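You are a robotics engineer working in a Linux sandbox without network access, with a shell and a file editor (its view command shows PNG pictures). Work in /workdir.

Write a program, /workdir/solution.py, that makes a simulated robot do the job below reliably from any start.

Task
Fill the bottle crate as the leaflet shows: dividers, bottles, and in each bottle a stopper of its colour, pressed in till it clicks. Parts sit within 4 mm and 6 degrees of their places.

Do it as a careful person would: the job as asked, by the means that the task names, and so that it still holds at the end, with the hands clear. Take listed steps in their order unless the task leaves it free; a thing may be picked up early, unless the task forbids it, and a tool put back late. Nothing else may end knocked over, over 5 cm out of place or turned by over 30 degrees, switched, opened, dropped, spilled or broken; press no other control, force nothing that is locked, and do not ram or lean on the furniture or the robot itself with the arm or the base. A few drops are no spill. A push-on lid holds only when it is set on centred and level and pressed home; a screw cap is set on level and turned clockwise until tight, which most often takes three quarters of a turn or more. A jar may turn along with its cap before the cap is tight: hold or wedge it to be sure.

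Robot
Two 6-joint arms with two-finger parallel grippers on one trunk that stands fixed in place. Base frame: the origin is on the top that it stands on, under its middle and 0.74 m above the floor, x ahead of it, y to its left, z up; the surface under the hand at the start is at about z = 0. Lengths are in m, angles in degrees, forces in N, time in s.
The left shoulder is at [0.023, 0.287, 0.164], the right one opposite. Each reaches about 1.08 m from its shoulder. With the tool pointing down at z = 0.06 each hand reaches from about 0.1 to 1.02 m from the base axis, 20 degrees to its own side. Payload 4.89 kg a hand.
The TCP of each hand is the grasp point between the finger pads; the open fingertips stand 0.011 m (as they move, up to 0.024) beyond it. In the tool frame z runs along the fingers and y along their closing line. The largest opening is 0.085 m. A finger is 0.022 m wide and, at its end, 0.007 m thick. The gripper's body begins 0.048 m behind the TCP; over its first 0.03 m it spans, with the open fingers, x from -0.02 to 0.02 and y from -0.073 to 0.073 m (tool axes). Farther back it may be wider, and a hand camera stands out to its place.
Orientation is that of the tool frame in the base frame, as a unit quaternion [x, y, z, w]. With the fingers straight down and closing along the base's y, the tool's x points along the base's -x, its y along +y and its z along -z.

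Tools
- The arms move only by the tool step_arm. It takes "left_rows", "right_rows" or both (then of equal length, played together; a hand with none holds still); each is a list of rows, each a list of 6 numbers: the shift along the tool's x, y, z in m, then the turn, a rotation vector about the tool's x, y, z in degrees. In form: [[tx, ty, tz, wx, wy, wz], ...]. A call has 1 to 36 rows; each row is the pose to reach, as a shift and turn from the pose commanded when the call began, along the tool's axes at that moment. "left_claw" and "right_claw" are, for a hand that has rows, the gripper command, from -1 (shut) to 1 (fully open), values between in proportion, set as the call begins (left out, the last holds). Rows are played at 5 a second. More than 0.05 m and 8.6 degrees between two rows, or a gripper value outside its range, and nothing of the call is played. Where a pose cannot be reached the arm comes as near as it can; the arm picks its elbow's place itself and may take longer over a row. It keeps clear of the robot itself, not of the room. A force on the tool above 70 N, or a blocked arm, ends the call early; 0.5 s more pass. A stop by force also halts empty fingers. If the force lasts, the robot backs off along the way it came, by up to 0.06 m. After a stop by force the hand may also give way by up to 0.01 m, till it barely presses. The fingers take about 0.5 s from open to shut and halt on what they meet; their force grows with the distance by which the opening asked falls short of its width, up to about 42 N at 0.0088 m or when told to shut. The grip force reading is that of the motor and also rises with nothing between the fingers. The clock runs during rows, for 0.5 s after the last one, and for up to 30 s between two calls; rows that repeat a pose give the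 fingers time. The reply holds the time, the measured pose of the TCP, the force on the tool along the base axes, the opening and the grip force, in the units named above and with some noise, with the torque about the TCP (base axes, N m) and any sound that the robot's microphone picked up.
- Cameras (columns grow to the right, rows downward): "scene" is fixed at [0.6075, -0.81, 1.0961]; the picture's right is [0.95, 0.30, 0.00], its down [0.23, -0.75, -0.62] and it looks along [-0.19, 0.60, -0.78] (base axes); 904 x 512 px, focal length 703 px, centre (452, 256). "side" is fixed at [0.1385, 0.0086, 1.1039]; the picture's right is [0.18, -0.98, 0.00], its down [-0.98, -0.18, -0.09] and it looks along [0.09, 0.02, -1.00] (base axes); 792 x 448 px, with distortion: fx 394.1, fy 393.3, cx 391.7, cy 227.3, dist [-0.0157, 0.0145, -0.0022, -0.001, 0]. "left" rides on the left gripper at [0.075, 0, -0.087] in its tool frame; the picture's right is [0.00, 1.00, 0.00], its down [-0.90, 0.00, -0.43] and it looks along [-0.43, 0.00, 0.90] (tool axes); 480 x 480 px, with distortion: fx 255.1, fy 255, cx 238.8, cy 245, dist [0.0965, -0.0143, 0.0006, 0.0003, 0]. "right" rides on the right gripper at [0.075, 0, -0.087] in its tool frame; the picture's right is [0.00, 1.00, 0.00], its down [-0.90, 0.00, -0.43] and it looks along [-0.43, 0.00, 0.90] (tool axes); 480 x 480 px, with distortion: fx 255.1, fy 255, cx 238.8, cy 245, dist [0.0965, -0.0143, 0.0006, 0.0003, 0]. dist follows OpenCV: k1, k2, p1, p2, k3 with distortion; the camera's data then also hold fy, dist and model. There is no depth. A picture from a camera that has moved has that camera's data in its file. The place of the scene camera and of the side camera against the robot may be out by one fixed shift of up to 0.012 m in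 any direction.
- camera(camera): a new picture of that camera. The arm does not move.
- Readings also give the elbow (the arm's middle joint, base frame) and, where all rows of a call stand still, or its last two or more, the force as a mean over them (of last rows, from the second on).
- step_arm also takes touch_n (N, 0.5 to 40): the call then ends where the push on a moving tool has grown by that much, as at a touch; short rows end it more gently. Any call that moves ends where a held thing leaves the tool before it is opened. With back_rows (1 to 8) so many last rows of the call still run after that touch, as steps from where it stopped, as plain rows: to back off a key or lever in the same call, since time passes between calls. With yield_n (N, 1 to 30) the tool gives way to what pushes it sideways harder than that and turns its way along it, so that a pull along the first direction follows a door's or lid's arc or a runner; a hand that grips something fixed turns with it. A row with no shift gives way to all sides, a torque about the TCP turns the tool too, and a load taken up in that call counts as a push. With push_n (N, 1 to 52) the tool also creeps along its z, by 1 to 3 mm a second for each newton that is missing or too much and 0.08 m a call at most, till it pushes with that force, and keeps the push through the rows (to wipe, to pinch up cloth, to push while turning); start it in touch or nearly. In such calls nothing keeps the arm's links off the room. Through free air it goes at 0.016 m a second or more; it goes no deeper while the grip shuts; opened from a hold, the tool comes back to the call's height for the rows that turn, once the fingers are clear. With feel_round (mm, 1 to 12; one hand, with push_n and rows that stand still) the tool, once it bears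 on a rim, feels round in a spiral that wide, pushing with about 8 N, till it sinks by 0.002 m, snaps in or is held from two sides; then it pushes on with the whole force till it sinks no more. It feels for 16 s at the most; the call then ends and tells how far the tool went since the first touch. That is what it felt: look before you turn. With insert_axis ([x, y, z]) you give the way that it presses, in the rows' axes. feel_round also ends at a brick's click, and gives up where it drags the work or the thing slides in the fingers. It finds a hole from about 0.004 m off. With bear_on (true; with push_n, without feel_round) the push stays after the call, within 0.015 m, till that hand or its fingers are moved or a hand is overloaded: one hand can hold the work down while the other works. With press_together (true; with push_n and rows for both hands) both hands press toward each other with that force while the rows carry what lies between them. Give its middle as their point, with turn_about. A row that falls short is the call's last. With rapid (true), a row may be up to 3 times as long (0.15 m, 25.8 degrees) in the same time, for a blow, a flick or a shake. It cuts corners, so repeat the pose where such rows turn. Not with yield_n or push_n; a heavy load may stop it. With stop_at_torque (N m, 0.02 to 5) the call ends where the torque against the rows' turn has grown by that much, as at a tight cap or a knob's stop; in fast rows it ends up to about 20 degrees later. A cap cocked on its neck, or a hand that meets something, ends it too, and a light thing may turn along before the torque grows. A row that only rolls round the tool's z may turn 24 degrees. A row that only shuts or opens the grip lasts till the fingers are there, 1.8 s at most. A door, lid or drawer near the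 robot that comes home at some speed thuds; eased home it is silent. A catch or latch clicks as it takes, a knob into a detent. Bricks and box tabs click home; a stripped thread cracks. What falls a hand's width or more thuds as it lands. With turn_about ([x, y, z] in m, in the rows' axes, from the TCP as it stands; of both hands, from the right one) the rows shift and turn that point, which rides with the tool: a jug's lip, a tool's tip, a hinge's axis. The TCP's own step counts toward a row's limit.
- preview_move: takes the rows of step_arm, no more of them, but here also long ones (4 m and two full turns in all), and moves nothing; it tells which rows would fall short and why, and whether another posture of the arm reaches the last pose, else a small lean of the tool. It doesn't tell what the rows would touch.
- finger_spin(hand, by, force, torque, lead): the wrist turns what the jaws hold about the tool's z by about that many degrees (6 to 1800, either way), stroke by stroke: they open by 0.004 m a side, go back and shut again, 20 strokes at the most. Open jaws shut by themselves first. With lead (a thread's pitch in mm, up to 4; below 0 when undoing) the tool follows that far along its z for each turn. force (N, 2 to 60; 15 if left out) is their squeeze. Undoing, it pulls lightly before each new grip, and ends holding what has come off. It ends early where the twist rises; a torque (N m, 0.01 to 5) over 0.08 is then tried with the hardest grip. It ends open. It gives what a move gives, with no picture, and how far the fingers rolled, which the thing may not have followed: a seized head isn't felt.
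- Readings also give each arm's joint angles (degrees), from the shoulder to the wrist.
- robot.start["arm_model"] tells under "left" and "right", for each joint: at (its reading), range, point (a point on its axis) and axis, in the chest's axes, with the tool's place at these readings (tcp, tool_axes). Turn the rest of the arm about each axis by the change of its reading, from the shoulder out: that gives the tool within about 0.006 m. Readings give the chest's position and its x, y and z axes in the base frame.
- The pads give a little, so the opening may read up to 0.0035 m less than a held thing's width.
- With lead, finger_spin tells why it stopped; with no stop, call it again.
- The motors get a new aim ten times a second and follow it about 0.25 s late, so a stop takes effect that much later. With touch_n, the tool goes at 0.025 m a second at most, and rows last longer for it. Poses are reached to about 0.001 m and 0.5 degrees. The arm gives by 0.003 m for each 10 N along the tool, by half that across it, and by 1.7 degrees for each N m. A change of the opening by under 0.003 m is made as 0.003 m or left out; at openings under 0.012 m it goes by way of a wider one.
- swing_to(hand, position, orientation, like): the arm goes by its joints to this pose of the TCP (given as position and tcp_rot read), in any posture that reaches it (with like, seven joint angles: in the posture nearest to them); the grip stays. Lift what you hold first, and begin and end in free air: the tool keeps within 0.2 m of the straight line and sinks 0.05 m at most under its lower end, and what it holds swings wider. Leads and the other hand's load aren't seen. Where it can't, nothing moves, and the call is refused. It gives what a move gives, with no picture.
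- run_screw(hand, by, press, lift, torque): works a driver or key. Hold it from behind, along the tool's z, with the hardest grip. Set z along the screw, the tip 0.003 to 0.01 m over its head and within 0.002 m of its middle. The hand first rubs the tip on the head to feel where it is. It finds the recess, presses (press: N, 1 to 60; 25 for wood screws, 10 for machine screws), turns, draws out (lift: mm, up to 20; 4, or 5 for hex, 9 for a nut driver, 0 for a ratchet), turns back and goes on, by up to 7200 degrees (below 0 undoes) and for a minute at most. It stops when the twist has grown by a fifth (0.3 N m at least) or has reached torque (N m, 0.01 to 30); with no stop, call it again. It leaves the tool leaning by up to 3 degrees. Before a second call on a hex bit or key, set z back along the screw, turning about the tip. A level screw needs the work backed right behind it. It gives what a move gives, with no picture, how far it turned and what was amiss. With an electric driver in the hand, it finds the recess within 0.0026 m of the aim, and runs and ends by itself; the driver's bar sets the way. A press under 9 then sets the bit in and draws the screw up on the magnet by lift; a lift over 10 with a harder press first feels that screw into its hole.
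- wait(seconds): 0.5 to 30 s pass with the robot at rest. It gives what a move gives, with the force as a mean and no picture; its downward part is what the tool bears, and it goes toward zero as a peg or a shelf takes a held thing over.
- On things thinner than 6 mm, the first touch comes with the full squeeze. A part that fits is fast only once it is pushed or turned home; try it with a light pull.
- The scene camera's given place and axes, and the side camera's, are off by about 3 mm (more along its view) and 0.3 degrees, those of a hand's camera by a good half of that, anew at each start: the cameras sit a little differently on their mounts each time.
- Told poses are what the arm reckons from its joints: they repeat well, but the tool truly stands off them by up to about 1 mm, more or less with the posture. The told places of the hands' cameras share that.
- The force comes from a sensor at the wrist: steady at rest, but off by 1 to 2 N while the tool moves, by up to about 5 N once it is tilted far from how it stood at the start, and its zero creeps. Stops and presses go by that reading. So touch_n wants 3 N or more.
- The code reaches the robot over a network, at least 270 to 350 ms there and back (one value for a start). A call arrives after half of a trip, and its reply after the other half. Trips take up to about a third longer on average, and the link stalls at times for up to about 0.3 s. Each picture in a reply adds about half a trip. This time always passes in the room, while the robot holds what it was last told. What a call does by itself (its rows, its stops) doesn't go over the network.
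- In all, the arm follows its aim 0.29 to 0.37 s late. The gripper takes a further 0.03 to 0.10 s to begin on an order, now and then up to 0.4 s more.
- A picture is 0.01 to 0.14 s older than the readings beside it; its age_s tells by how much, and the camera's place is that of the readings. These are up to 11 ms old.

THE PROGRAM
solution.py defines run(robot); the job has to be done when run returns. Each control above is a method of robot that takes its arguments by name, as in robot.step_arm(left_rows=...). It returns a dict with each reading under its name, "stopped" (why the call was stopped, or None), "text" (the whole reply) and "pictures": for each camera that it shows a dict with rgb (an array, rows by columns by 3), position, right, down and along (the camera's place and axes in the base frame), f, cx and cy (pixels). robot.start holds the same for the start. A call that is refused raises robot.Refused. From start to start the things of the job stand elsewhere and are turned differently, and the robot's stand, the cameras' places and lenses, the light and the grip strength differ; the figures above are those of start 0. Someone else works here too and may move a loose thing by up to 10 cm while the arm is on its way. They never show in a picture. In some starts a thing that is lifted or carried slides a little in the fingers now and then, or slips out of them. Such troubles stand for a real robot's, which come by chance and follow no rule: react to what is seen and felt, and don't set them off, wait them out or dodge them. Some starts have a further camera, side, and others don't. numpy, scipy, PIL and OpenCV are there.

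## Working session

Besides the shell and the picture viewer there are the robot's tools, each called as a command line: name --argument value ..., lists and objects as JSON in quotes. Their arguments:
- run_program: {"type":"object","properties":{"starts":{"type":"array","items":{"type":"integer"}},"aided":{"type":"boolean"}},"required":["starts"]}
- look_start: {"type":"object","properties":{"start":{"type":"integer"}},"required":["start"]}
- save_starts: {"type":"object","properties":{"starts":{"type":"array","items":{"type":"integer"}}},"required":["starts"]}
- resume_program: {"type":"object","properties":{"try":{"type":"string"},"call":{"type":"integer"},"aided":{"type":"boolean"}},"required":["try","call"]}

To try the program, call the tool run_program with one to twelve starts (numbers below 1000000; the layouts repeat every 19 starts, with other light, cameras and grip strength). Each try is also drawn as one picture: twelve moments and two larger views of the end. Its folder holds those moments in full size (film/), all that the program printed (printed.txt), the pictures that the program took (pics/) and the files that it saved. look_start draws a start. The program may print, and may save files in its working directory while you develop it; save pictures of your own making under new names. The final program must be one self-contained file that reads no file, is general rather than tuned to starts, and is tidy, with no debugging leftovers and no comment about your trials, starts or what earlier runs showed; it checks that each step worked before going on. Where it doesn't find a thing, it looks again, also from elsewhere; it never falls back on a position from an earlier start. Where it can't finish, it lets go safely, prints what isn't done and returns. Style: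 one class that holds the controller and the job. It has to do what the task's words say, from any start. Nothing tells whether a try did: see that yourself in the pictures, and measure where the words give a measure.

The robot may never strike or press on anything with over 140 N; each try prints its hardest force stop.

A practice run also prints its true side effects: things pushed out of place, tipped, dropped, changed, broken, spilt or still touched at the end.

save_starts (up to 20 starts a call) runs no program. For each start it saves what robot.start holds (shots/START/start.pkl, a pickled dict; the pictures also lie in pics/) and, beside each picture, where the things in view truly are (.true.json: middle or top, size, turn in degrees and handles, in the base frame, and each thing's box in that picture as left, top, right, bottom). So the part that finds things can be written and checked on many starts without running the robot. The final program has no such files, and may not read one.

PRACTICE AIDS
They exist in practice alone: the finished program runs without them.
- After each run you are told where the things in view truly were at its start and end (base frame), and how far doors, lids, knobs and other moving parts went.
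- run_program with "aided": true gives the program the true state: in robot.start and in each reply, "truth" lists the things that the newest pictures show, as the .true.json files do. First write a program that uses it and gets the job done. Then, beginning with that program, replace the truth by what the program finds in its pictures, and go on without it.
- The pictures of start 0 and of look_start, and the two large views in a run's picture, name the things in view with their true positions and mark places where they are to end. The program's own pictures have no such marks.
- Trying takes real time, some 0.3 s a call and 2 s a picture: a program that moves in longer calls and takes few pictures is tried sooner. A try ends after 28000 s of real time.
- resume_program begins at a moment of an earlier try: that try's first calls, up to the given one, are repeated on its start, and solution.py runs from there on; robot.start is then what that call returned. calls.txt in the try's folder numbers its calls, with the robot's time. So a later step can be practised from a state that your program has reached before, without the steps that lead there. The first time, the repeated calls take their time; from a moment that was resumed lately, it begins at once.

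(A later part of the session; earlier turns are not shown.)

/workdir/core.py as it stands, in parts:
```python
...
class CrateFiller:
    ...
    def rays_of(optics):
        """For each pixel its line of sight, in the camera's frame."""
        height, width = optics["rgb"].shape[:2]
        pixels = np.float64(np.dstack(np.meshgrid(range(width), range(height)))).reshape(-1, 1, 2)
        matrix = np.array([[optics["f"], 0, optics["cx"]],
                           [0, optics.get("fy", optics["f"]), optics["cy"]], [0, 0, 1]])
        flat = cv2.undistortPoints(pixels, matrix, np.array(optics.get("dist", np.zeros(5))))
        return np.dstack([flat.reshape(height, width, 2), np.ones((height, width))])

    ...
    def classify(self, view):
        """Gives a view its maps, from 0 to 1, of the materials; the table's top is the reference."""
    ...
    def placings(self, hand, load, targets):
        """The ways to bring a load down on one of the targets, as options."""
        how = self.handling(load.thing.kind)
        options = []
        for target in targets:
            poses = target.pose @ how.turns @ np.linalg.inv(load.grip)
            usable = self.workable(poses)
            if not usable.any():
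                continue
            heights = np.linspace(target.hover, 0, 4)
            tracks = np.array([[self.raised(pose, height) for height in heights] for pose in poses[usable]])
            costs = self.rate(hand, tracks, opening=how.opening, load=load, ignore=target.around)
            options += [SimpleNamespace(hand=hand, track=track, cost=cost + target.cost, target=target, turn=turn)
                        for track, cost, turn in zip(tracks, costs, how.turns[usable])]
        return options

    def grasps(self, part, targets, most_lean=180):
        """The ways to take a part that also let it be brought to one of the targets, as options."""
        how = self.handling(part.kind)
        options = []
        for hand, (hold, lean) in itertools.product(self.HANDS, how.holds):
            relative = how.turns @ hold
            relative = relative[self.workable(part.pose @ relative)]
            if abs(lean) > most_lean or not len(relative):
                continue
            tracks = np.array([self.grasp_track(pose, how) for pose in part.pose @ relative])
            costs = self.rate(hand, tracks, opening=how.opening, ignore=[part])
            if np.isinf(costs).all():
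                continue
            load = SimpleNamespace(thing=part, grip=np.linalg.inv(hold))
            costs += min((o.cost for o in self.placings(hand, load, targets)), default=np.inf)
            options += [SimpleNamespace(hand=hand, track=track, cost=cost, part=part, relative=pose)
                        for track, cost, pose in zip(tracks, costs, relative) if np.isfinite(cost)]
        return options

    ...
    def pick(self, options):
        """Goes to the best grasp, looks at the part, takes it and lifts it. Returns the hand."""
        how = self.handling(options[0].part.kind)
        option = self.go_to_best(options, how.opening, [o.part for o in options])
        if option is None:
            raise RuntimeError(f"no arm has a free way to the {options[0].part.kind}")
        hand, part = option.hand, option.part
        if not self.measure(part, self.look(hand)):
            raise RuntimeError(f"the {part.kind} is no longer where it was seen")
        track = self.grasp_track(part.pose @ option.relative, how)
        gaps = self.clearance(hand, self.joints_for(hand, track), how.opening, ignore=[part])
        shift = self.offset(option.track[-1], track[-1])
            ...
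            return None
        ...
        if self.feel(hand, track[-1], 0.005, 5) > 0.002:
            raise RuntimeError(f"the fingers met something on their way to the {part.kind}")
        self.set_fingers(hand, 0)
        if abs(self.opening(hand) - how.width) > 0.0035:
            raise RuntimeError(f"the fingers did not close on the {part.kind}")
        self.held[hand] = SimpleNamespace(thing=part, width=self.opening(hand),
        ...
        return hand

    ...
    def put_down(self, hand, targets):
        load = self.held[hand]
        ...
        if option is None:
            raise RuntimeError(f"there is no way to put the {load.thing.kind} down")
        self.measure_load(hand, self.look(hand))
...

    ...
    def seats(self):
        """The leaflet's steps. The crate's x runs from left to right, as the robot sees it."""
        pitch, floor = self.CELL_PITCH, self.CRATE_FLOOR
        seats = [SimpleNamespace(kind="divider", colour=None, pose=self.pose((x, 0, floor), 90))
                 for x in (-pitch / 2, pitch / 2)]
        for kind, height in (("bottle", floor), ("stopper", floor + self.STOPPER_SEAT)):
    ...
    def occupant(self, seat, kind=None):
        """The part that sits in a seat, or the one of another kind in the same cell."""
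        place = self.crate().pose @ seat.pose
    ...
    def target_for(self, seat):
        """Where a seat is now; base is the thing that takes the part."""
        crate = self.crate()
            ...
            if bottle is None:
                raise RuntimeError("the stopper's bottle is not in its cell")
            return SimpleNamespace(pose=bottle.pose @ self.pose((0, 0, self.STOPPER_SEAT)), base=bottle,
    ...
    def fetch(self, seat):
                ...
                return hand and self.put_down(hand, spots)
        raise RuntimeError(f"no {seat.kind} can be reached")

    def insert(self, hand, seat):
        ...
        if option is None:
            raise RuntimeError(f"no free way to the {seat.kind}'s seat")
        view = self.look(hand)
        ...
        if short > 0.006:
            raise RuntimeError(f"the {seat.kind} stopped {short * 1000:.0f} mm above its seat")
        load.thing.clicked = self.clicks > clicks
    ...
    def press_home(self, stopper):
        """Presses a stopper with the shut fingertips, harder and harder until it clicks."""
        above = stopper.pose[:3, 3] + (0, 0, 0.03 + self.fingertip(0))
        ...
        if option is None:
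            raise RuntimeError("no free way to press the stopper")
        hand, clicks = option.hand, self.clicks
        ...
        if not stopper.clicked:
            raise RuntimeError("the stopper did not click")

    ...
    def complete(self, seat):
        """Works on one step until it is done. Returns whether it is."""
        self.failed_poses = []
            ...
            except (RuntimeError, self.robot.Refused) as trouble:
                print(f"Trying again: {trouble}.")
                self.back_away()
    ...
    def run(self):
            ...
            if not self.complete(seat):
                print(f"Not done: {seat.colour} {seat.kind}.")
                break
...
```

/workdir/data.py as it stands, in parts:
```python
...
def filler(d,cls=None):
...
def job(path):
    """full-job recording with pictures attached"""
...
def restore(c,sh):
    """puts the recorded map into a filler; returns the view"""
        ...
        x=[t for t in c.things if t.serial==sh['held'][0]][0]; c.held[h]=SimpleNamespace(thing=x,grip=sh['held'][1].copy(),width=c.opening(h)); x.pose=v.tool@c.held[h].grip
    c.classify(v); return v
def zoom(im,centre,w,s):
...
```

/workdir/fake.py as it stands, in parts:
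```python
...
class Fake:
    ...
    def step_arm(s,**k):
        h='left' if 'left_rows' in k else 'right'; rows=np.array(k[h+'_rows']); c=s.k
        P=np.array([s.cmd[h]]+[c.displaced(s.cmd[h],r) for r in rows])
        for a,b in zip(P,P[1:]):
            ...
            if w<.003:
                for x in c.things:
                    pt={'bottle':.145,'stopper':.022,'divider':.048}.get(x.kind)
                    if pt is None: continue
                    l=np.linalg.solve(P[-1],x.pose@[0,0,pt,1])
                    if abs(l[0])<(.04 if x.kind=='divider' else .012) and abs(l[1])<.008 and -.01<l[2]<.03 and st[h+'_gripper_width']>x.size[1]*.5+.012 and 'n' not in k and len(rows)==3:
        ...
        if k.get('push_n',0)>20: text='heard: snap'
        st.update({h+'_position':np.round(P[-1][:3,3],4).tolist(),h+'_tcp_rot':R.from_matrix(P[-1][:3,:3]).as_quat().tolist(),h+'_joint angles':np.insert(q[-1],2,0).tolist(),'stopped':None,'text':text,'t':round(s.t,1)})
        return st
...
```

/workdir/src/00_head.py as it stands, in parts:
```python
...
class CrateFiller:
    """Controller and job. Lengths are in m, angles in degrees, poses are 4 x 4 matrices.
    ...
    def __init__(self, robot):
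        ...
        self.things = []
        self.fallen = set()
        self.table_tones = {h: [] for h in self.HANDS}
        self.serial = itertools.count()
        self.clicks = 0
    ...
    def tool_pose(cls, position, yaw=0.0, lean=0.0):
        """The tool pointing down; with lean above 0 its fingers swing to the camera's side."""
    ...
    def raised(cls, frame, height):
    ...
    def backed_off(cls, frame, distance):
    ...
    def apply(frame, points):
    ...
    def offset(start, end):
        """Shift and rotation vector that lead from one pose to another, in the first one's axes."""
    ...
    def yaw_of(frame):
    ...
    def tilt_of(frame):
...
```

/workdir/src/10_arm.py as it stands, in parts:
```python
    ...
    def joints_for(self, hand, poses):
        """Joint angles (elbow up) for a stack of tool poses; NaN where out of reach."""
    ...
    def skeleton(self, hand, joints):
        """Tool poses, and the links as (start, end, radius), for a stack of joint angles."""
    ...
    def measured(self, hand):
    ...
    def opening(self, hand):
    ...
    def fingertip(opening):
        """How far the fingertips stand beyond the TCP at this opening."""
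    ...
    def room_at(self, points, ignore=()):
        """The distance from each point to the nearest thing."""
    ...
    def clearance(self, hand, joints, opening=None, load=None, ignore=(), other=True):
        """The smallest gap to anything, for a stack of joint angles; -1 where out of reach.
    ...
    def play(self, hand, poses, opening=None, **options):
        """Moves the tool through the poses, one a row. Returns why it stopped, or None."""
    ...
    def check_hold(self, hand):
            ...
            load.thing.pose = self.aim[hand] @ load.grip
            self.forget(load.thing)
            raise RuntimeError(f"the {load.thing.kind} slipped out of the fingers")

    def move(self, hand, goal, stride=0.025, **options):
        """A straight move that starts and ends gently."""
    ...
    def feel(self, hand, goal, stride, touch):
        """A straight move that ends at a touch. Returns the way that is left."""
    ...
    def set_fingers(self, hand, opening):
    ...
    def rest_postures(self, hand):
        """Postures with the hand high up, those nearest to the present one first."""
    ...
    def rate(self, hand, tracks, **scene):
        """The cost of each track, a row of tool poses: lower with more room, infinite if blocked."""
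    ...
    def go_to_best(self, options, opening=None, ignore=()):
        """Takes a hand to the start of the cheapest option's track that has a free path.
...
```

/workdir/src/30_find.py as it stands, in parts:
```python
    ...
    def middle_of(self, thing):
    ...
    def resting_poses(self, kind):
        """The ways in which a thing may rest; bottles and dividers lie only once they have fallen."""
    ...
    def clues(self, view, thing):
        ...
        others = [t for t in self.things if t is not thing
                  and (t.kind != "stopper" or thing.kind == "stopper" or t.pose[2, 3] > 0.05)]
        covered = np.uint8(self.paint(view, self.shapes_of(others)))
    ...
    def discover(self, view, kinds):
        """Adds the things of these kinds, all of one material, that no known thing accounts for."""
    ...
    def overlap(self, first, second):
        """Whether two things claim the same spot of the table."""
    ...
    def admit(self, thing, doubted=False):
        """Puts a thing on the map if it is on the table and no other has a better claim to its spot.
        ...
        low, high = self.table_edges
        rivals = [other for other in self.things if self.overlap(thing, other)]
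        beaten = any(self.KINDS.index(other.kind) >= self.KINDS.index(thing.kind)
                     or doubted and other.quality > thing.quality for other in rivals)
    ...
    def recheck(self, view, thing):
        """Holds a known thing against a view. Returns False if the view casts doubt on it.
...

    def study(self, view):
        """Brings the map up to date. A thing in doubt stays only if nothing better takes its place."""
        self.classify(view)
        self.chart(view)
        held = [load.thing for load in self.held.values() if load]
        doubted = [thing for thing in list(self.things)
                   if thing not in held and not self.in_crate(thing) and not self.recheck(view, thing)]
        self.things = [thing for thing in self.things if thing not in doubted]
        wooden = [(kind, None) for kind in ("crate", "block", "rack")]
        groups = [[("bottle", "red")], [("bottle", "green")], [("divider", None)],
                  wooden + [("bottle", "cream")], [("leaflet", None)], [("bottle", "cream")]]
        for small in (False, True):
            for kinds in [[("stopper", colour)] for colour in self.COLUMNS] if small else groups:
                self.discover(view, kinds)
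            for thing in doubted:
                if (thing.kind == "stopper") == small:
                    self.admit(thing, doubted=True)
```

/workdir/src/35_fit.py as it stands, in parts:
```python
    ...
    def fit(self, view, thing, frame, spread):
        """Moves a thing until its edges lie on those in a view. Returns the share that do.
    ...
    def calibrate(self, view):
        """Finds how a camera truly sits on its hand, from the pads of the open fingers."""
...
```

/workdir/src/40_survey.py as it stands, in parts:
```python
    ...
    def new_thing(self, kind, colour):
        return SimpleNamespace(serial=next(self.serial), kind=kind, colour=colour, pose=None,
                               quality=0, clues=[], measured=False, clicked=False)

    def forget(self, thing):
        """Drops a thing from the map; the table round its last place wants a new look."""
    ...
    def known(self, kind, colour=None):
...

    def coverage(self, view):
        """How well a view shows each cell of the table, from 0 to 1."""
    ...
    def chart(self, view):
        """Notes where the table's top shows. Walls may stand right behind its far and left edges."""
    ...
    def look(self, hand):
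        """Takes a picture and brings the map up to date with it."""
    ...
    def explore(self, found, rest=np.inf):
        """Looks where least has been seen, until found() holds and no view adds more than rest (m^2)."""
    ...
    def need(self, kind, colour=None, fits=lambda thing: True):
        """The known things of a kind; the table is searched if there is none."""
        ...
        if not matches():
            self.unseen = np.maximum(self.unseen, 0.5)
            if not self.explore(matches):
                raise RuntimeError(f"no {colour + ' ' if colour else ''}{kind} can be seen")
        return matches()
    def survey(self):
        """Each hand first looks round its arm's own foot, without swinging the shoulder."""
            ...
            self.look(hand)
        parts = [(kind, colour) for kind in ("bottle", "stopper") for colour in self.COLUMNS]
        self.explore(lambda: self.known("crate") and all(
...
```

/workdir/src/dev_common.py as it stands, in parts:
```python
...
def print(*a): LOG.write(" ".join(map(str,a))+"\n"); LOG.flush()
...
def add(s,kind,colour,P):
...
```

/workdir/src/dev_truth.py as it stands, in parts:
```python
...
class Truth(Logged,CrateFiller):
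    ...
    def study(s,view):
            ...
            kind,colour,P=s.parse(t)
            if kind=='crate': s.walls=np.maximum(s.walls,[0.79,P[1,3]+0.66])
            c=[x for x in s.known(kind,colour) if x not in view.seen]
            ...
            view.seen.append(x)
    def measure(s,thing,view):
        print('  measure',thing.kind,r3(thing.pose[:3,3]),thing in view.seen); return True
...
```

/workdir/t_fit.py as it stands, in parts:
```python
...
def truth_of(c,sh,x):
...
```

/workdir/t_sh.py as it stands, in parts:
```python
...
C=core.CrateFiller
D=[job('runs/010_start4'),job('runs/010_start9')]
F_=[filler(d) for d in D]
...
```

```bash
cd /workdir && export OMP_NUM_THREADS=1
cat >> src/35_fit.py <<'E'

    def stopper_poses(self, view, stopper):
        """Every way in which a stopper may rest with its head on the same line of sight."""
        eye, head = view.lens[:3, 3], self.middle_of(stopper)
        own = np.linalg.solve(stopper.pose, np.r_[head, 1])[:3]
        poses = [self.pose(yaw=self.yaw_of(stopper.pose) + yaw) @ rest
                 for rest in self.resting_poses("stopper")
                 for yaw in (range(0, 360, 30) if 1 < self.tilt_of(rest) < 179 else [0])]
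        for pose in poses:
            at = self.apply(pose, own)
            pose[:2, 3] += (eye + (head - eye) * (at[2] - eye[2]) / (head[2] - eye[2]) - at)[:2]
        return poses

    def measure(self, thing, view):
        """Finds a thing's exact pose in a close view. Returns whether it shows there."""
        if thing not in self.things:
            return False
        before, loose_stopper = thing.pose, thing.kind == "stopper" and not thing.packed
        rise = 0.002 * (thing.kind in ("crate", "divider") or thing.kind == "stopper" and thing.packed)
        spread = (0.004, 0.004, rise, 0, 0, 12 if loose_stopper else 3)
        shares, poses = [], []
        for thing.pose in self.stopper_poses(view, thing) if loose_stopper else [before]:
            shares.append(self.fit(view, thing, self.pose(self.middle_of(thing)), spread))
            poses.append(thing.pose)
        best = 0
        if loose_stopper:
            clues = [self.clues(view, thing)] + [clue for _, clue in thing.clues]
            support = self.support(thing, np.array(poses), clues)
            best = np.argmax(shares + 0.6 * support / max(support.max(), 1))
        view.share = shares[best]
        thing.measured = shares[best] > 0.42
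        thing.pose = poses[best] if thing.measured else before
        self.follow_crate()
        return thing.measured

    def measure_load(self, hand, view):
        """Finds how the held part sits in the fingers: it may have slid down and turned in them."""
        load = self.held[hand]
        pivot = self.pose(self.apply(view.tool, (0, 0, 0.012)), self.yaw_of(view.tool))
        across = 0.0006 if load.thing.kind == "stopper" else 0.002
        view.share = self.fit(view, load.thing, pivot, (across, 0.001, 0.003, 0.4, 4, 0.4))
        if view.share > 0.5:
            load.grip = np.linalg.solve(view.tool, load.thing.pose)
E
python3 - <<'E'
p='src/40_survey.py'; s=open(p).read()
s=s.replace("measured=False, clicked=False)","measured=False, packed=False, clicked=False)")
s=s.replace('''    def coverage(self, view):''','''    def follow_crate(self):
        """Keeps the crate's x axis pointing as before; if it has been moved, so have its contents."""
        for crate in sorted(self.known("crate"), key=lambda thing: thing.quality)[-1:]:
            if crate.pose[:3, 0] @ self.crate_frame[:3, 0] < 0:
                crate.pose = crate.pose @ self.pose(yaw=180)
            change = self.offset(self.crate_frame, crate.pose)
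            if np.linalg.norm(change[:2]) + abs(change[5]) / 600 > 0.007:
                for thing in self.things:
                    if thing.packed:
                        thing.pose = crate.pose @ np.linalg.solve(self.crate_frame, thing.pose)
            elif not crate.measured:
                continue
            self.crate_frame = crate.pose

    def coverage(self, view):''')
open(p,'w').write(s)
p='src/00_head.py'; s=open(p).read()
s=s.replace('''        self.fallen = set()
''','''        self.fallen = set()
        self.crate_frame = self.pose(yaw=-90)
''')
open(p,'w').write(s)
p='src/30_find.py'; s=open(p).read()
a=s.index("    def study(self")
s=s[:a]+'''    def study(self, view):
        """Brings the map up to date. A thing in doubt stays only if nothing better takes its place."""
        self.classify(view)
        self.chart(view)
        held = [load.thing for load in self.held.values() if load]
        doubted = [thing for thing in list(self.things)
                   if thing not in held and not thing.packed and not self.recheck(view, thing)]
        crate_found = any(crate not in doubted for crate in self.known("crate"))
        contents = [thing for thing in self.things if thing.packed and not crate_found]
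        self.things = [thing for thing in self.things if thing not in doubted + contents]
        wooden = [(kind, None) for kind in ("crate", "block", "rack")]
        groups = [[("bottle", "red")], [("bottle", "green")], [("divider", None)],
                  wooden + [("bottle", "cream")], [("leaflet", None)], [("bottle", "cream")]]
        for kinds in groups:
            self.discover(view, kinds)
        for thing in doubted:
            if thing.kind != "stopper":
                self.admit(thing, doubted=True)
        self.things += contents
        self.follow_crate()
        for colour in self.COLUMNS:
            self.discover(view, [("stopper", colour)])
        for thing in doubted:
            if thing.kind == "stopper":
                self.admit(thing, doubted=True)
'''
s=s.replace('''        rivals = [other for other in self.things if self.overlap(thing, other)]
''','''        rivals = [other for other in self.things if other not in self.loads() and self.overlap(thing, other)]
''').replace('''        held = [load.thing for load in self.held.values() if load]
        doubted = [thing for thing in list(self.things)
                   if thing not in held and''','''        doubted = [thing for thing in list(self.things)
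                   if thing not in self.loads() and''').replace('''(t.kind != "stopper" or thing.kind == "stopper" or t.pose[2, 3] > 0.05)]''','''(t.kind != "stopper" or thing.kind == "stopper" or t.packed or t in self.loads())]''')
open(p,'w').write(s)
p='src/40_survey.py'; s=open(p).read()
s=s.replace('''    def follow_crate(self):''','''    def loads(self):
        return [load.thing for load in self.held.values() if load]

    def follow_crate(self):''')
open(p,'w').write(s)
p='data.py'; s=open(p).read()
s=s.replace('''    c.classify(v); return v''','''    for x in c.things:
        x.packed=x.kind in('divider','bottle','stopper') and x not in c.loads() and any(np.all(np.abs(np.linalg.solve(k.pose,x.pose)[:2,3])<c.CRATE[:2]/2) for k in c.known('crate'))
    for k in c.known('crate'): c.crate_frame=k.pose
    c.classify(v); c.chart(v); return v''')
open(p,'w').write(s)
E
./mk truth; cat > t_abs.py <<'E'
from t_fit import *
for r in ('010_start4','010_start9'):
    d=job('runs/'+r); c=filler(d); R={}
    S=d['shots']
    for k,sh in enumerate(S):
        step=sh['caller'][-2]; kind=sh['tag'].split()[0] if sh['tag'] else ''
        if step=='release':
            v=restore(c,sh); x=min(c.known(kind),key=lambda t:np.linalg.norm(c.apply(np.linalg.inv(v.tool),c.apply(t.pose,[0,0,{'bottle':.145,'stopper':.022,'divider':.048}[kind]]))[:2]))
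            P=x.pose.copy(); c.measure(x,v); e,t=truth_of(c,sh,x); R.setdefault(kind,[]).append((round(v.share,2),e.round(1).tolist()))
            cr=c.known('crate')[0].pose
            for seat in c.seats():
                if seat.kind==kind and not any(np.linalg.norm(t.pose[:3,3]-(cr@seat.pose)[:3,3])<.012 for t in c.known(kind)):
                    y=c.new_thing(kind,seat.colour); y.pose=cr@seat.pose; y.packed=True; c.things.append(y); c.measure(y,v); c.things.remove(y); R.setdefault(kind+' absent',[]).append(round(v.share,2))
        if step=='insert':
            v=restore(c,sh); L=c.held[v.hand]
            x=c.known('crate')[0] if kind!='stopper' else min(c.known('bottle'),key=lambda t:np.linalg.norm(t.pose[:2,3]-L.thing.pose[:2,3]))
            c.measure(x,v); e,t=truth_of(c,sh,x); R.setdefault('base '+x.kind,[]).append((round(v.share,2),e.round(1).tolist()))
            c.measure_load(v.hand,v); e2,t=truth_of(c,sh,L.thing); R.setdefault('load '+kind,[]).append((round(v.share,2),(e2-e).round(1).tolist(),round(c.tilt_of(L.thing.pose),1)))
    for k,x in R.items(): print(k,str(x).replace('np.float64',''))
E
python3 t_abs.py
```

```text
base crate [((0.89), [0.0, 0.1, 0.1]), ((0.94), [0.1, -0.0, 0.3]), ((0.95), [0.4, -0.2, -0.1]), ((0.94), [0.3, -0.1, 0.3]), ((0.97), [-0.2, -0.4, 0.4]), ((0.9), [-0.4, 0.0, 0.5]), ((0.96), [-0.7, 0.0, 0.1]), ((0.87), [-0.7, 0.2, 0.4])]
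load divider [((0.89), [0.3, 0.3, 0.4], (0.1)), ((0.89), [-0.3, 0.1, -0.3], (0.2))]
divider [((0.94), [-0.5, 0.2, 1.0]), ((0.96), [-1.0, 0.0, 0.6])]
divider absent [0]
load bottle [((0.73), [-0.2, 0.5, 0.6], (0.0)), ((0.76), [-0.5, -0.5, 0.6], (0.2)), ((0.8), [-0.7, 0.0, 0.4], (0.5)), ((0.78), [-0.8, 0.1, 0.2], (0.6)), ((0.77), [-0.3, -0.1, 0.2], (0.9)), ((0.78), [-0.6, 0.2, 0.3], (0.1))]
bottle [((0.79), [-0.7, 0.2, 0.4]), ((0.77), [-0.0, 0.1, 0.9]), ((0.81), [-0.4, -0.7, 0.6]), ((0.81), [-1.6, 0.5, 1.7]), ((0.8), [-0.5, 0.3, 0.7]), ((0.76), [-0.2, -0.9, -1.1])]
bottle absent [(0.38), (0.34), (0.41), (0.26), (0.32), (0.33), (0.38), (0.38), (0.28), (0.28), (0.37), (0.4), (0.3), (0.52), (0.36)]
base bottle [((0.8), [-1.1, 0.2, 0.0]), ((0.63), [-1.5, 0.0, 0.0]), ((0.74), [-1.1, -0.3, 0.0]), ((0.75), [-0.2, 1.1, 0.0]), ((0.76), [-1.6, -0.2, 0.0]), ((0.71), [-1.5, 0.2, 0.0])]
load stopper [((0.87), [0.4, -0.3, 0.8], (1.2)), ((0.71), [0.1, 1.2, 1.0], (1.9)), ((0.94), [-0.8, 0.5, -0.4], (1.4)), ((0.89), [-0.6, -0.6, 1.6], (1.7)), ((0.88), [-0.4, -0.6, -0.6], (0.3)), ((0.82), [-0.1, -0.1, 0.6], (1.3))]
stopper [((0.8), [-0.2, -0.7, 0.8]), ((0.82), [-2.1, 0.0, -0.3]), ((0.8), [-1.0, -0.0, 1.6]), ((0.8), [-0.5, 0.3, 3.9]), ((0.78), [-1.0, -0.3, 0.1]), ((0.83), [-1.2, -0.6, -0.4])]
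stopper absent [(0.69), 0, (0.46), 0, (0.4), (0.41), (0.21), (0.36), 0, 0, (0.38), (0.41), (0.35), 0, (0.45)]
base crate [((0.89), [0.7, -0.1, 0.3]), ((0.92), [0.6, -0.2, 0.4]), ((0.95), [1.1, -0.0, -0.2]), ((0.93), [-1.7, 1.2, -1.2]), ((0.95), [-2.0, 1.2, -0.7]), ((0.96), [-1.9, 1.5, -1.0]), ((0.94), [-1.7, 1.4, -0.6]), ((0.97), [-1.6, 1.4, -0.6])]
load divider [((0.82), [0.9, -0.0, -1.6], (0.7)), ((0.73), [-4.2, 0.2, -4.5], (5.4))]
divider [((0.92), [-0.9, 0.3, 1.7]), ((0.94), [-1.1, -0.6, 1.9])]
divider absent [(0.42)]
load bottle [((0.67), [-1.5, -0.6, 1.8], (0.3)), ((0.75), [0.7, 0.5, 1.8], (0.1)), ((0.75), [0.3, -0.5, 0.6], (0.5)), ((0.75), [0.5, -0.5, 0.9], (1.1)), ((0.74), [0.4, 0.3, 0.9], (0.2)), ((0.76), [-0.2, -0.8, -0.3], (0.6))]
bottle [((0.73), [0.1, -0.0, 0.9]), ((0.72), [-1.3, 1.6, -0.0]), ((0.78), [-1.5, 1.7, 0.3]), ((0.76), [-1.1, 0.8, -0.0]), ((0.76), [-1.4, 1.6, -0.2]), ((0.77), [-1.4, 1.7, 0.5])]
bottle absent [(0.4), (0.29), (0.33), (0.29), (0.36), (0.41), (0.55), (0.65), 0, (0.32), (0.48), (0.36), (0.37), (0.51), (0.34)]
base bottle [((0.79), [-1.2, 0.5, 0.0]), ((0.7), [0.3, 1.2, 0.0]), ((0.77), [0.1, 0.7, -0.0]), ((0.77), [-1.3, -0.7, -0.0]), ((0.79), [-0.9, 0.4, 0.0]), ((0.8), [-1.1, 0.3, -0.0])]
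load stopper [((0.88), [0.6, -1.1, -1.2], (1.5)), ((0.69), [0.3, -0.1, -0.8], (1.6)), ((0.82), [0.6, 0.2, -0.3], (1.0)), ((0.87), [1.8, -0.9, -0.6], (0.9)), ((0.8), [0.8, -1.4, -1.7], (1.0)), ((0.79), [0.3, 0.2, -0.7], (1.3))]
stopper [((0.76), [-0.8, 0.1, 0.7]), ((0.68), [0.6, 0.7, -0.1]), ((0.67), [0.7, 1.2, -0.7]), ((0.85), [-0.4, -1.6, -1.8]), ((0.79), [-1.2, 0.5, 0.3]), ((0.79), [-0.8, 0.1, -0.2])]
stopper absent [(0.43), 0, (0.49), 0, (0.4), (0.35), (0.48), (0.51), (0.27), (0.68), (0.56), (0.71), (0.34), (0.3), (0.48)]
```

```bash
cd /workdir && cp src/50_job.py /tmp/50_old.py && cat > src/50_job.py <<'E'

    # ------------------------------------------------------------------ handling parts

    def handling(self, part):
        """How a part is taken as it rests now.

        holds: tool poses in the part's frame, with their leans. turns: the part's symmetries.
        hover: the distance from which the hand looks before it grasps. lift: the first way up.
        """
        lying = part.kind != "stopper" and abs(part.pose[2, 2]) < 0.5 and abs(part.pose[2, 0]) < 0.5
        lying |= part.kind == "bottle" and abs(part.pose[2, 2]) < 0.5
        width, site, behind_tip, leans, hover, lift = {
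            ("divider", False): (0.006, self.pose((-0.025, 0, 0.048)), 0.006, [15], 0.07, 0.03),
            ("divider", True): (0.064, self.pose((-0.045, 0, 0.032), 0, -90) @ self.pose(yaw=90)
                                @ self.pose(), 0.0, [-75, 75], 0.06, 0.03),
            ("bottle", False): (0.03, self.pose((0, 0, 0.145)), 0.02, [0, -15, 15, -30, 30], 0.065, 0.02),
            ("bottle", True): (0.05, self.pose((0, 0, 0.06)), 0.012, [-60, 60, -75, 75], 0.07, 0.03),
            ("stopper", False): (0.03, self.pose((0, 0, 0.022)), 0.006, range(-165, 181, 15), 0.055, 0.025),
        }[part.kind, lying]
        holds = [(self.backed_off(site @ self.tool_pose((0, 0, 0), 0, lean), self.fingertip(width) - behind_tip), lean)
                 for lean in leans]
        turns = np.array([self.pose(yaw=yaw) for yaw in range(0, 360, 180 if part.kind == "divider" else 15)])
        return SimpleNamespace(width=width, opening=width + 0.016, holds=holds, turns=turns,
                               hover=hover, lift=lift, lying=lying)

    def workable(self, poses):
        """Which tool poses do not point up and close along a level line."""
        return (self.tilt_of(poses) > 100) & (np.abs(poses[..., 2, 1]) < 0.12)

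    def placings(self, hand, load, targets):
        """The ways to bring a load down on one of the targets, as options."""
        options = []
        for target in targets:
            poses = target.pose @ load.how.turns @ np.linalg.inv(load.grip)
            usable = self.workable(poses)
            if not usable.any():
                continue
            heights = np.linspace(target.hover, 0, 4)
            tracks = np.array([[self.raised(pose, height) for height in heights] for pose in poses[usable]])
            costs = self.rate(hand, tracks, opening=load.how.opening, load=load, ignore=target.around)
            options += [SimpleNamespace(hand=hand, track=track, cost=cost + target.cost, target=target, turn=turn)
                        for track, cost, turn in zip(tracks, costs, load.how.turns[usable])]
        return options

    def grasps(self, part, targets, most_lean=180):
        """The ways to take a part that also let it be brought to one of the targets, as options."""
        how = self.handling(part)
        options = []
        for hand, (hold, lean) in itertools.product(self.HANDS, how.holds):
            relative = how.turns @ hold
            relative = relative[self.workable(part.pose @ relative)]
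            if abs(lean) > most_lean or not len(relative):
                continue
            tracks = np.array([self.grasp_track(pose, how) for pose in part.pose @ relative])
            costs = self.rate(hand, tracks, opening=how.opening, ignore=[part])
            if np.isinf(costs).all():
                continue
            load = SimpleNamespace(thing=part, how=how, grip=np.linalg.inv(hold))
            costs += min((o.cost for o in self.placings(hand, load, targets)), default=np.inf)
            options += [SimpleNamespace(hand=hand, track=track, cost=cost, part=part, how=how, relative=pose)
                        for track, cost, pose in zip(tracks, costs, relative) if np.isfinite(cost)]
        return options

    def grasp_track(self, grasp, how):
        return np.array([self.backed_off(grasp, how.hover), self.backed_off(grasp, how.hover / 2),
                         self.raised(grasp, how.lift), grasp])

    def allowing_for_lag(self, hand, goal):
        """The pose to command so that the tool, which stands a little off its aim, gets to a goal."""
        return self.pose((self.aim[hand] - self.measured(hand))[:3, 3] * (1, 1, 0)) @ goal

    def pick(self, options):
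        """Goes to the best grasp, looks at the part, takes it and lifts it.

        Returns the hand, or None if the part rests otherwise than the grasp was planned for.
        """
        option = self.go_to_best(options, options[0].how.opening, [options[0].part])
        if option is None:
            raise RuntimeError(f"no arm has a free way to the {options[0].part.kind}")
        hand, part, how = option.hand, option.part, option.how
        if not self.measure(part, self.look(hand)):
            self.doubt(part)
        track = self.grasp_track(part.pose @ option.relative, how)
        gaps = self.clearance(hand, self.joints_for(hand, track), how.opening, ignore=[part])
        shift = self.offset(option.track[-1], track[-1])
        if np.linalg.norm(shift[:3]) > 0.012 or np.linalg.norm(shift[3:]) > 15 or gaps.min() < 0.002:
            return None
        self.move(hand, self.backed_off(track[-1], how.hover * 0.7))
        if self.feel(hand, self.allowing_for_lag(hand, track[-1]), 0.005, 5) > 0.002:
            raise RuntimeError(f"the fingers met something on their way to the {part.kind}")
        self.set_fingers(hand, 0)
        if abs(self.opening(hand) - how.width) > 0.0035:
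            raise RuntimeError(f"the fingers did not close on the {part.kind}")
        self.held[hand] = SimpleNamespace(thing=part, how=how, width=self.opening(hand),
                                          grip=np.linalg.inv(option.relative), misses=0)
        part.clues, part.packed = [], False
        self.move(hand, self.raised(self.aim[hand], how.lift), stride=0.015)
        return hand

    def doubt(self, thing):
        """A thing did not show in a close view: the second time, it is taken off the map."""
        thing.misses += 1
        if thing in self.things and thing.misses > 1:
            self.forget(thing)
        raise RuntimeError(f"the {thing.kind} does not show where it should be")

    def release(self, hand, pose):
        """Lets go of a part that has come to rest at a pose, draws back and looks at it."""
        load, self.held[hand] = self.held[hand], None
        load.thing.pose = pose
        self.set_fingers(hand, load.how.opening)
        self.move(hand, self.backed_off(self.aim[hand], load.how.hover))
        return self.measure(load.thing, self.look(hand))

    def spots_near(self, part, rest):
        """Free places on the table on which a part can be left in a resting pose, as targets."""
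        room = self.room_at(self.cells, [part])
        from_feet = np.min([np.linalg.norm(self.cells - foot, axis=-1) for foot in self.foot.values()], axis=0)
        worth = (np.minimum(room, 0.12) + np.minimum(from_feet, 0.35) / 2 - self.unseen / 5
                 - 0.2 * np.linalg.norm((self.cells - part.pose[:3, 3])[..., :2], axis=-1))
        low, high = self.table_edges
        inner = np.all((self.cells[..., :2] > low + 0.1) & (self.cells[..., :2] < high - 0.15), axis=-1)
        worth[(room < 0.05) | ~inner] = -np.inf
        targets = []
        for rank in range(3):
            cell = self.cells[np.unravel_index(np.argmax(worth), worth.shape)]
            worth[np.linalg.norm(self.cells - cell, axis=-1) < 0.08] = -np.inf
            round_about = part.kind != "divider" and self.tilt_of(rest) < 1
            targets += [SimpleNamespace(pose=self.pose((*cell[:2], 0), yaw) @ rest, hover=0.04, around=[],
                                        cost=0.2 * rank) for yaw in range(0, 360, 360 if round_about else 45)]
        return targets

    def put_down(self, hand, targets):
        load = self.held[hand]
        option = self.go_to_best(self.placings(hand, load, targets))
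        if option is None:
            raise RuntimeError(f"there is no way to put the {load.thing.kind} down")
        self.measure_load(hand, self.look(hand))
        place = option.target.pose @ option.turn
        goal = place @ np.linalg.inv(load.grip)
        self.move(hand, self.raised(goal, 0.02))
        self.feel(hand, self.raised(goal, -0.006), 0.002, 4)
        self.release(hand, place)

    # ------------------------------------------------------------------ the job

    def seats(self):
        """The leaflet's steps. The crate's x runs from left to right, as the robot sees it.

        entry: how deep the part goes into its seat.
        """
        pitch, floor = self.CELL_PITCH, self.CRATE_FLOOR
        seats = [SimpleNamespace(kind="divider", colour=None, pose=self.pose((x, 0, floor), 90), entry=0.062)
                 for x in (-pitch / 2, pitch / 2)]
        for kind, height, entry in (("bottle", floor, 0.064), ("stopper", floor + self.STOPPER_SEAT, 0.014)):
            seats += [SimpleNamespace(kind=kind, colour=colour, entry=entry,
                                      pose=self.pose((column * pitch, y, height)))
                      for column, colour in enumerate(self.COLUMNS, -1) for y in (pitch / 2, -pitch / 2)]
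        return seats

    def crate(self):
        return max(self.need("crate"), key=lambda thing: thing.quality)

    def occupant(self, seat, kind=None):
        """The part that sits in a seat, or the one of another kind in the same cell."""
        place = self.crate().pose @ seat.pose
        for thing in self.known(kind or seat.kind, seat.colour):
            if thing.packed and np.linalg.norm(self.offset(place, thing.pose)[:2]) < 0.02:
                return thing
        return None

    def target_for(self, seat):
        """Where a seat is now; base is the thing that takes the part."""
        crate = self.crate()
        if seat.kind == "stopper":
            bottle = self.occupant(seat, "bottle")
            if bottle is None:
                raise RuntimeError("the stopper's bottle is not in its cell")
            return SimpleNamespace(pose=bottle.pose @ self.pose((0, 0, self.STOPPER_SEAT)), base=bottle,
                                   hover=seat.entry + 0.05, around=[bottle], cost=0)
        dividers = [thing for thing in self.known("divider") if thing.packed]
        return SimpleNamespace(pose=crate.pose @ seat.pose, base=crate, hover=seat.entry + 0.03,
                               around=[crate, *dividers], cost=0)

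    def fetch(self, seat):
        """Picks up a part for a seat. One that cannot go straight in is first set down another way."""
        parts = self.need(seat.kind, seat.colour, lambda thing: not thing.packed)
        target = self.target_for(seat)
        direct = [self.grasps(part, [target], most_lean=30) for part in parts]
        if any(direct):
            return self.pick(min(filter(None, direct), key=lambda options: min(o.cost for o in options)))
        on_end = self.pose((0, 0, self.DIVIDER[0] / 2), 0, 90) @ self.pose((0, 0, -self.DIVIDER[2] / 2))
        rests = {"divider": [on_end], "bottle": [self.pose()],
                 "stopper": [self.pose(), self.pose((0, 0, 0.015), 0, 90)]}[seat.kind]
        for rest, part in itertools.product(rests, parts):
            spots = self.spots_near(part, rest)
            options = self.grasps(part, spots)
            if options:
                hand = self.pick(options)
                return hand and self.put_down(hand, spots)
        raise RuntimeError(f"no {seat.kind} can be reached")

    def lower_into(self, hand, goal, entry):
        """Lowers the held part by touch; where it lands on the rim, it tries beside that spot.

        Returns how far above its seat the part has stopped.
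        """
        self.move(hand, self.raised(goal, entry + 0.007), stride=0.015)
        goal = self.allowing_for_lag(hand, goal)
        level = self.pose(yaw=self.yaw_of(goal))[:3, :3]
        for x, y in ((0, 0), (1.3, 0), (-1.3, 0), (0, 2), (0, -2), (2.6, 0), (-2.6, 0)):
            beside = self.pose(level @ (x, y, 0) / 1000) @ goal
            if x or y:
                self.move(hand, self.raised(beside, entry + 0.005))
            if self.feel(hand, self.raised(beside, entry - 0.007), 0.001, 4) < 0.002:
                break
        else:
            return entry
        for height, stride in ((0.005, 0.004), (-0.004, 0.001)):
            short = height + self.feel(hand, self.raised(beside, height), stride, 4)
            if short > height + 0.001:
                break
        return short

    def insert(self, hand, seat):
        """Brings the held part over its seat, lines it up by sight and lowers it in."""
        load, target = self.held[hand], self.target_for(seat)
        option = self.go_to_best(self.placings(hand, load, [target]), ignore=target.around)
        if option is None:
            load.misses += 1
            raise RuntimeError(f"no free way to the {seat.kind}'s seat")
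        view = self.look(hand)
        if not self.measure(target.base, view):
            raise RuntimeError(f"the {target.base.kind} does not show where it should be")
        self.measure_load(hand, view)
        place = self.target_for(seat).pose @ option.turn
        goal = place @ np.linalg.inv(load.grip)
        if np.linalg.norm(self.offset(option.track[-1], goal)[:3]) > 0.012:
            return
        clicks = self.clicks
        short = self.lower_into(hand, goal, seat.entry)
        if short > 0.006:
            load.misses += 1
            raise RuntimeError(f"the {seat.kind} stopped {short * 1000:.0f} mm above its seat")
        load.thing.packed, load.thing.clicked = True, self.clicks > clicks
        self.release(hand, place)

    def press_home(self, stopper):
        """Presses a stopper with the shut fingertips, harder and harder until it clicks."""
        above = (*stopper.pose[:2, 3], self.CRATE_FLOOR + self.STOPPER_SEAT + 0.03 + self.fingertip(0))
        tracks = np.array([[self.raised(self.tool_pose(above, yaw), height) for height in (0.02, 0)]
                           for yaw in range(0, 360, 15)])
        options = [SimpleNamespace(hand=hand, track=track, cost=cost) for hand in self.HANDS
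                   for track, cost in zip(tracks, self.rate(hand, tracks, opening=0.02, ignore=[stopper]))]
        option = self.go_to_best(options, 0, [stopper])
        if option is None:
            raise RuntimeError("no free way to press the stopper")
        hand, clicks = option.hand, self.clicks
        if self.feel(hand, self.raised(option.track[-1], -0.008), 0.003, 4) < 0.002:
            self.forget(stopper)
            raise RuntimeError("there is no stopper in the bottle")
        for force in (12, 22, 32, 42, 52):
            if self.clicks == clicks:
                self.play(hand, [self.aim[hand]] * 8, push_n=force)
        self.move(hand, self.raised(option.track[-1], 0.04))
        stopper.clicked = self.clicks > clicks
        if not stopper.clicked:
            raise RuntimeError("the stopper did not click")

    def recover(self):
        """After trouble: empty fingers open, a hand that is down among things rises, and what has
        fallen is looked for."""
        if self.last_pose is not None:
            hand, start = self.last_pose
            self.failed_poses.append(self.last_pose)
            self.last_pose = None
            if not self.held[hand] and self.opening(hand) < 0.07:
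                self.set_fingers(hand, self.opening(hand) + 0.014)
            if np.linalg.norm(self.offset(self.aim[hand], start)[:3]) < 0.12:
                self.move(hand, self.raised(self.aim[hand], max(start[2, 3] - self.aim[hand][2, 3], 0)))
        if self.lost:
            self.lost = False
            self.robot.wait(seconds=2)
            self.explore(self.all_found)

    def advance(self, seat):
        """Takes the next action toward filling a seat. Returns whether it is filled."""
        hand = next((hand for hand in self.HANDS if self.held[hand]), None)
        part = None if hand else self.occupant(seat)
        if hand and self.held[hand].misses > 1:
            self.put_down(hand, self.spots_near(self.held[hand].thing, self.pose()))
        elif hand:
            self.insert(hand, seat)
        elif part is None:
            self.fetch(seat)
        elif seat.kind == "stopper" and not part.clicked:
            self.press_home(part)
        else:
            return True
        return False

    def complete(self, seat):
        """Works on one step until it is done. Returns whether it is."""
        self.failed_poses, troubled = [], False
        for _ in range(20):
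            try:
                if troubled:
                    self.recover()
                troubled = False
                if self.advance(seat):
                    return True
            except (RuntimeError, self.robot.Refused) as trouble:
                print(f"Trying again: {trouble}.")
                troubled = True
        return False

    def withdraw(self):
        """Sets down what is still held and takes both hands up, clear of everything."""
        for hand in self.HANDS:
            try:
                self.recover()
                if self.held[hand]:
                    self.put_down(hand, self.spots_near(self.held[hand].thing, self.pose()))
                poses = self.skeleton(hand, self.rest_postures(hand)[:6])[0]
                self.go_to_best([SimpleNamespace(hand=hand, track=pose[None], cost=rank)
                                 for rank, pose in enumerate(poses)])
            except (RuntimeError, self.robot.Refused) as trouble:
                print(f"The {hand} hand could not be withdrawn: {trouble}.")

    def run(self):
        self.survey()
        left = list(itertools.dropwhile(self.complete, self.seats()))
        self.withdraw()
        names = [" ".join(filter(None, (seat.colour, seat.kind))) for seat in left]
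        print("Not done: " + ", ".join(names) + "." if left else "The crate is filled.")
E
cat > src/90_run.py <<'E'


def run(robot):
    CrateFiller(robot).run()
E
python3 - <<'E'
p='src/40_survey.py'; s=open(p).read()
s=s.replace("measured=False, packed=False, clicked=False)","misses=0, measured=False, packed=False, clicked=False)")
a=s.index("        parts = [(kind, colour) for kind in")
s=s[:a]+'''        self.explore(self.all_found, rest=0.025)

    def all_found(self):
        parts = [("divider", None), *itertools.product(("bottle", "stopper"), self.COLUMNS)]
        return bool(self.known("crate")) and all(len(self.known(*part)) >= 2 for part in parts)
'''
s=s.replace('''            self.unseen = np.maximum(self.unseen, 0.5)
''','''            self.unseen = np.maximum(self.unseen, 0.5)
            self.fallen.add(kind)
''')
open(p,'w').write(s)
p='src/10_arm.py'; s=open(p).read()
s=s.replace('''            self.forget(load.thing)
''','''            self.forget(load.thing)
            self.fallen.add(load.thing.kind)
            self.lost = True
''')
open(p,'w').write(s)
p='src/00_head.py'; s=open(p).read()
s=s.replace('''        self.fallen = set()
''','''        self.fallen = set()
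        self.lost = False
''')
open(p,'w').write(s)
p='src/35_fit.py'; s=open(p).read()
s=s.replace("shares[best] > 0.42","shares[best] > 0.48")
s=s.replace('''        across = 0.0006 if load.thing.kind == "stopper" else 0.002
        view.share = self.fit(view, load.thing, pivot, (across, 0.001, 0.003, 0.4, 4, 0.4))''','''        across, turn = (0.0006, 2) if load.thing.kind == "stopper" else (0.002, 4)
        view.share = self.fit(view, load.thing, pivot, (across, 0.001, 0.003, 0.4, turn, 0.4))''')
open(p,'w').write(s)
p='src/dev_truth_only.py'; s=open(p).read()
s=s.replace("if kind=='crate': s.walls=np.maximum(s.walls,[0.79,P[1,3]+0.66])","if kind=='crate': s.walls=np.maximum(s.walls,[0.79,P[1,3]+0.66]); s.table_edges=np.array([[-.03,P[1,3]-.66],[.79,P[1,3]+.66]])")
s=s.replace("    def measure(s,thing,view):","    def calibrate(s,view): pass\n    def measure(s,thing,view):")
open(p,'w').write(s)
E
cat src/dev_common.py src/dev_truth_only.py > src/dev_truth.py; ./mk truth; export OMP_NUM_THREADS=1; (python3 fake.py 0 1 2 3 4 5 6 7 8 9 > /tmp/a.txt 2>&1 &  python3 fake.py 10 11 12 13 14 15 16 17 18 > /tmp/b.txt 2>&1; wait); cat /tmp/a.txt /tmp/b.txt | cut -c1-300
```

```text
0 t 319.6 cpu 10 survey pics 7 mingap 0.001 put_down 0 ['Not done: green bottle, cream stopper, cream stopper, red stopper, red stopper, green stopper, green stopper.']
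1 t 513.4 cpu 9 survey pics 7 mingap 0.005 put_down 2 ['Not done: cream stopper, cream stopper, red stopper, red stopper, green stopper, green stopper.', "Trying again: no free way to the stopper's seat.", 'Trying again: there is no stopper in the bottle.']
2 t 22.8 cpu 2 survey pics 6 mingap 0.017 put_down 0 ['CRASH Traceback (most recent call last):']
3 t 515.6 cpu 9 survey pics 7 mingap 0.014 put_down 2 ['Not done: cream stopper, cream stopper, red stopper, red stopper, green stopper, green stopper.', "Trying again: no free way to the stopper's seat.", 'Trying again: there is no stopper in the bottle.']
4 t 332.4 cpu 7 survey pics 7 mingap 0.017 put_down 0 ['CRASH Traceback (most recent call last):', 'Trying again: there is no stopper in the bottle.']
5 t 416.0 cpu 7 survey pics 8 mingap -0.006 put_down 12 ['Not done: cream stopper, cream stopper, red stopper, red stopper, green stopper, green stopper.', "Trying again: no free way to the stopper's seat.", 'Trying again: there is no stopper in the bottle.', 'Trying again: there is no way to put th
6 t 519.0 cpu 10 survey pics 8 mingap 0.014 put_down 2 ['Not done: cream stopper, cream stopper, red stopper, red stopper, green stopper, green stopper.', "Trying again: no free way to the stopper's seat.", 'Trying again: there is no stopper in the bottle.']
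7 t 517.6 cpu 9 survey pics 7 mingap 0.015 put_down 2 ['Not done: cream stopper, cream stopper, red stopper, red stopper, green stopper, green stopper.', "Trying again: no free way to the stopper's seat.", 'Trying again: there is no stopper in the bottle.']
8 t 518.0 cpu 8 survey pics 8 mingap 0.008 put_down 2 ['Not done: cream stopper, cream stopper, red stopper, red stopper, green stopper, green stopper.', "Trying again: no free way to the stopper's seat.", 'Trying again: there is no stopper in the bottle.']
9 t 514.2 cpu 9 survey pics 7 mingap 0.015 put_down 2 ['Not done: cream stopper, cream stopper, red stopper, red stopper, green stopper, green stopper.', "Trying again: no free way to the stopper's seat.", 'Trying again: there is no stopper in the bottle.']
10 t 519.2 cpu 9 survey pics 7 mingap -0.010 put_down 2 ['Not done: cream stopper, cream stopper, red stopper, red stopper, green stopper, green stopper.', "Trying again: no free way to the stopper's seat.", 'Trying again: there is no stopper in the bottle.']
11 t 503.6 cpu 8 survey pics 7 mingap 0.015 put_down 2 ['Not done: cream stopper, cream stopper, red stopper, red stopper, green stopper, green stopper.', "Trying again: no free way to the stopper's seat.", 'Trying again: there is no stopper in the bottle.']
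12 t 74.2 cpu 2 survey pics 8 mingap 0.025 put_down 0 ['Not done: divider, cream bottle, cream bottle, red bottle, red bottle, green bottle, green bottle, cream stopper, cream stopper, red stopper, red stopper, green stopper, green stopper.', 'Trying again: no divider can be reached.']
13 t 532.4 cpu 18 survey pics 7 mingap -0.037 put_down 2 ['Not done: cream stopper, cream stopper, red stopper, red stopper, green stopper, green stopper.', "Trying again: no free way to the bottle's seat.", "Trying again: no free way to the stopper's seat.", 'Trying again: there is no stopper in th
14 t 514.4 cpu 9 survey pics 7 mingap 0.014 put_down 2 ['Not done: cream stopper, cream stopper, red stopper, red stopper, green stopper, green stopper.', "Trying again: no free way to the stopper's seat.", 'Trying again: there is no stopper in the bottle.']
15 t 503.8 cpu 8 survey pics 7 mingap -0.020 put_down 2 ['Not done: cream stopper, cream stopper, red stopper, red stopper, green stopper, green stopper.', "Trying again: no free way to the stopper's seat.", 'Trying again: there is no stopper in the bottle.']
16 t 517.4 cpu 9 survey pics 7 mingap 0.015 put_down 2 ['Not done: cream stopper, cream stopper, red stopper, red stopper, green stopper, green stopper.', "Trying again: no free way to the stopper's seat.", 'Trying again: there is no stopper in the bottle.']
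17 t 535.0 cpu 9 survey pics 8 mingap 0.011 put_down 2 ['Not done: cream stopper, cream stopper, red stopper, red stopper, green stopper, green stopper.', "Trying again: no free way to the stopper's seat.", 'Trying again: there is no stopper in the bottle.']
18 t 513.6 cpu 8 survey pics 7 mingap 0.015 put_down 2 ['Not done: cream stopper, cream stopper, red stopper, red stopper, green stopper, green stopper.', "Trying again: no free way to the stopper's seat.", 'Trying again: there is no stopper in the bottle.']
```

```bash
cd /workdir && python3 - <<'E'
p='fake.py'; s=open(p).read()
s=s.replace("        P=np.array([s.cmd[h]]+","        stop='touch_n' in k and s.state[h+'_gripper_width']<.003 and h not in s.held\n        if stop: rows=rows[:-2]\n        P=np.array([s.cmd[h]]+").replace("'stopped':None","'stopped':'touch' if stop else None")
open(p,'w').write(s)
E
cat > fk <<'E'
#!/bin/bash
cd /workdir; export OMP_NUM_THREADS=1; ./mk truth
if [ $# = 0 ]; then set -- $(seq 0 18); fi
echo "$@" | tr ' ' '\n' | xargs -P2 -n2 python3 fake.py 2>&1 | sort -n | cut -c1-260
E
chmod +x fk; tail -12 v/fake2.txt; tail -9 v/fake4.txt; ./fk
```

```text
  File "/workdir/solution.py", line 495, in follow
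    stopped = self.play(hand, poses, opening)
  File "/workdir/solution.py", line 429, in play
    self.state = self.robot.step_arm(**call, **options)
                 ~~~~~~~~~~~~~~~~~~~^^^^^^^^^^^^^^^^^^^
  File "/workdir/solution.py", line 1608, in step_arm
    r=s.r.step_arm(**k); s.n+=1; s.state=r
  File "/workdir/fake.py", line 27, in step_arm
    if np.isnan(q).any(): raise Exception('unreachable row')
                          ^^^^^^^^^^^^^^^^^^^^^^^^^^^^^^^^^^
Exception: unreachable row

    self.state = self.robot.step_arm(**call, **options)
                 ~~~~~~~~~~~~~~~~~~~^^^^^^^^^^^^^^^^^^^
  File "/workdir/solution.py", line 1608, in step_arm
    r=s.r.step_arm(**k); s.n+=1; s.state=r
  File "/workdir/fake.py", line 27, in step_arm
    if np.isnan(q).any(): raise Exception('unreachable row')
                          ^^^^^^^^^^^^^^^^^^^^^^^^^^^^^^^^^^
Exception: unreachable row

0 t 319.6 cpu 9 survey pics 7 mingap 0.001 put_down 0 ['Not done: green bottle, cream stopper, cream stopper, red stopper, red stopper, green stopper, green stopper.']
1 t 573.2 cpu 9 survey pics 7 mingap 0.005 put_down 0 []
2 t 22.8 cpu 2 survey pics 6 mingap 0.017 put_down 0 ['CRASH Traceback (most recent call last):']
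3 t 639.2 cpu 10 survey pics 7 mingap 0.004 put_down 2 []
4 t 335.8 cpu 6 survey pics 7 mingap 0.017 put_down 0 ['CRASH Traceback (most recent call last):']
5 t 582.4 cpu 8 survey pics 8 mingap 0.005 put_down 0 []
6 t 569.0 cpu 10 survey pics 8 mingap 0.010 put_down 0 []
7 t 572.8 cpu 8 survey pics 7 mingap 0.015 put_down 0 []
8 t 571.0 cpu 8 survey pics 8 mingap 0.008 put_down 0 []
9 t 564.8 cpu 8 survey pics 7 mingap 0.015 put_down 0 []
10 t 570.0 cpu 8 survey pics 7 mingap -0.010 put_down 0 []
11 t 565.0 cpu 8 survey pics 7 mingap 0.014 put_down 0 []
12 t 74.2 cpu 2 survey pics 8 mingap 0.025 put_down 0 ['Not done: divider, cream bottle, cream bottle, red bottle, red bottle, green bottle, green bottle, cream stopper, cream stopper, red stopper, red stopper, green stopper, green stopper.', 'Trying again: no
13 t 613.0 cpu 25 survey pics 7 mingap -0.037 put_down 1 ["Trying again: no free way to the bottle's seat."]
14 t 531.6 cpu 8 survey pics 7 mingap 0.013 put_down 0 ['CRASH Traceback (most recent call last):']
15 t 562.6 cpu 8 survey pics 7 mingap -0.020 put_down 0 []
16 t 566.2 cpu 8 survey pics 7 mingap 0.015 put_down 0 []
17 t 585.0 cpu 8 survey pics 8 mingap 0.011 put_down 0 []
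18 t 576.8 cpu 8 survey pics 7 mingap 0.015 put_down 0 []
```

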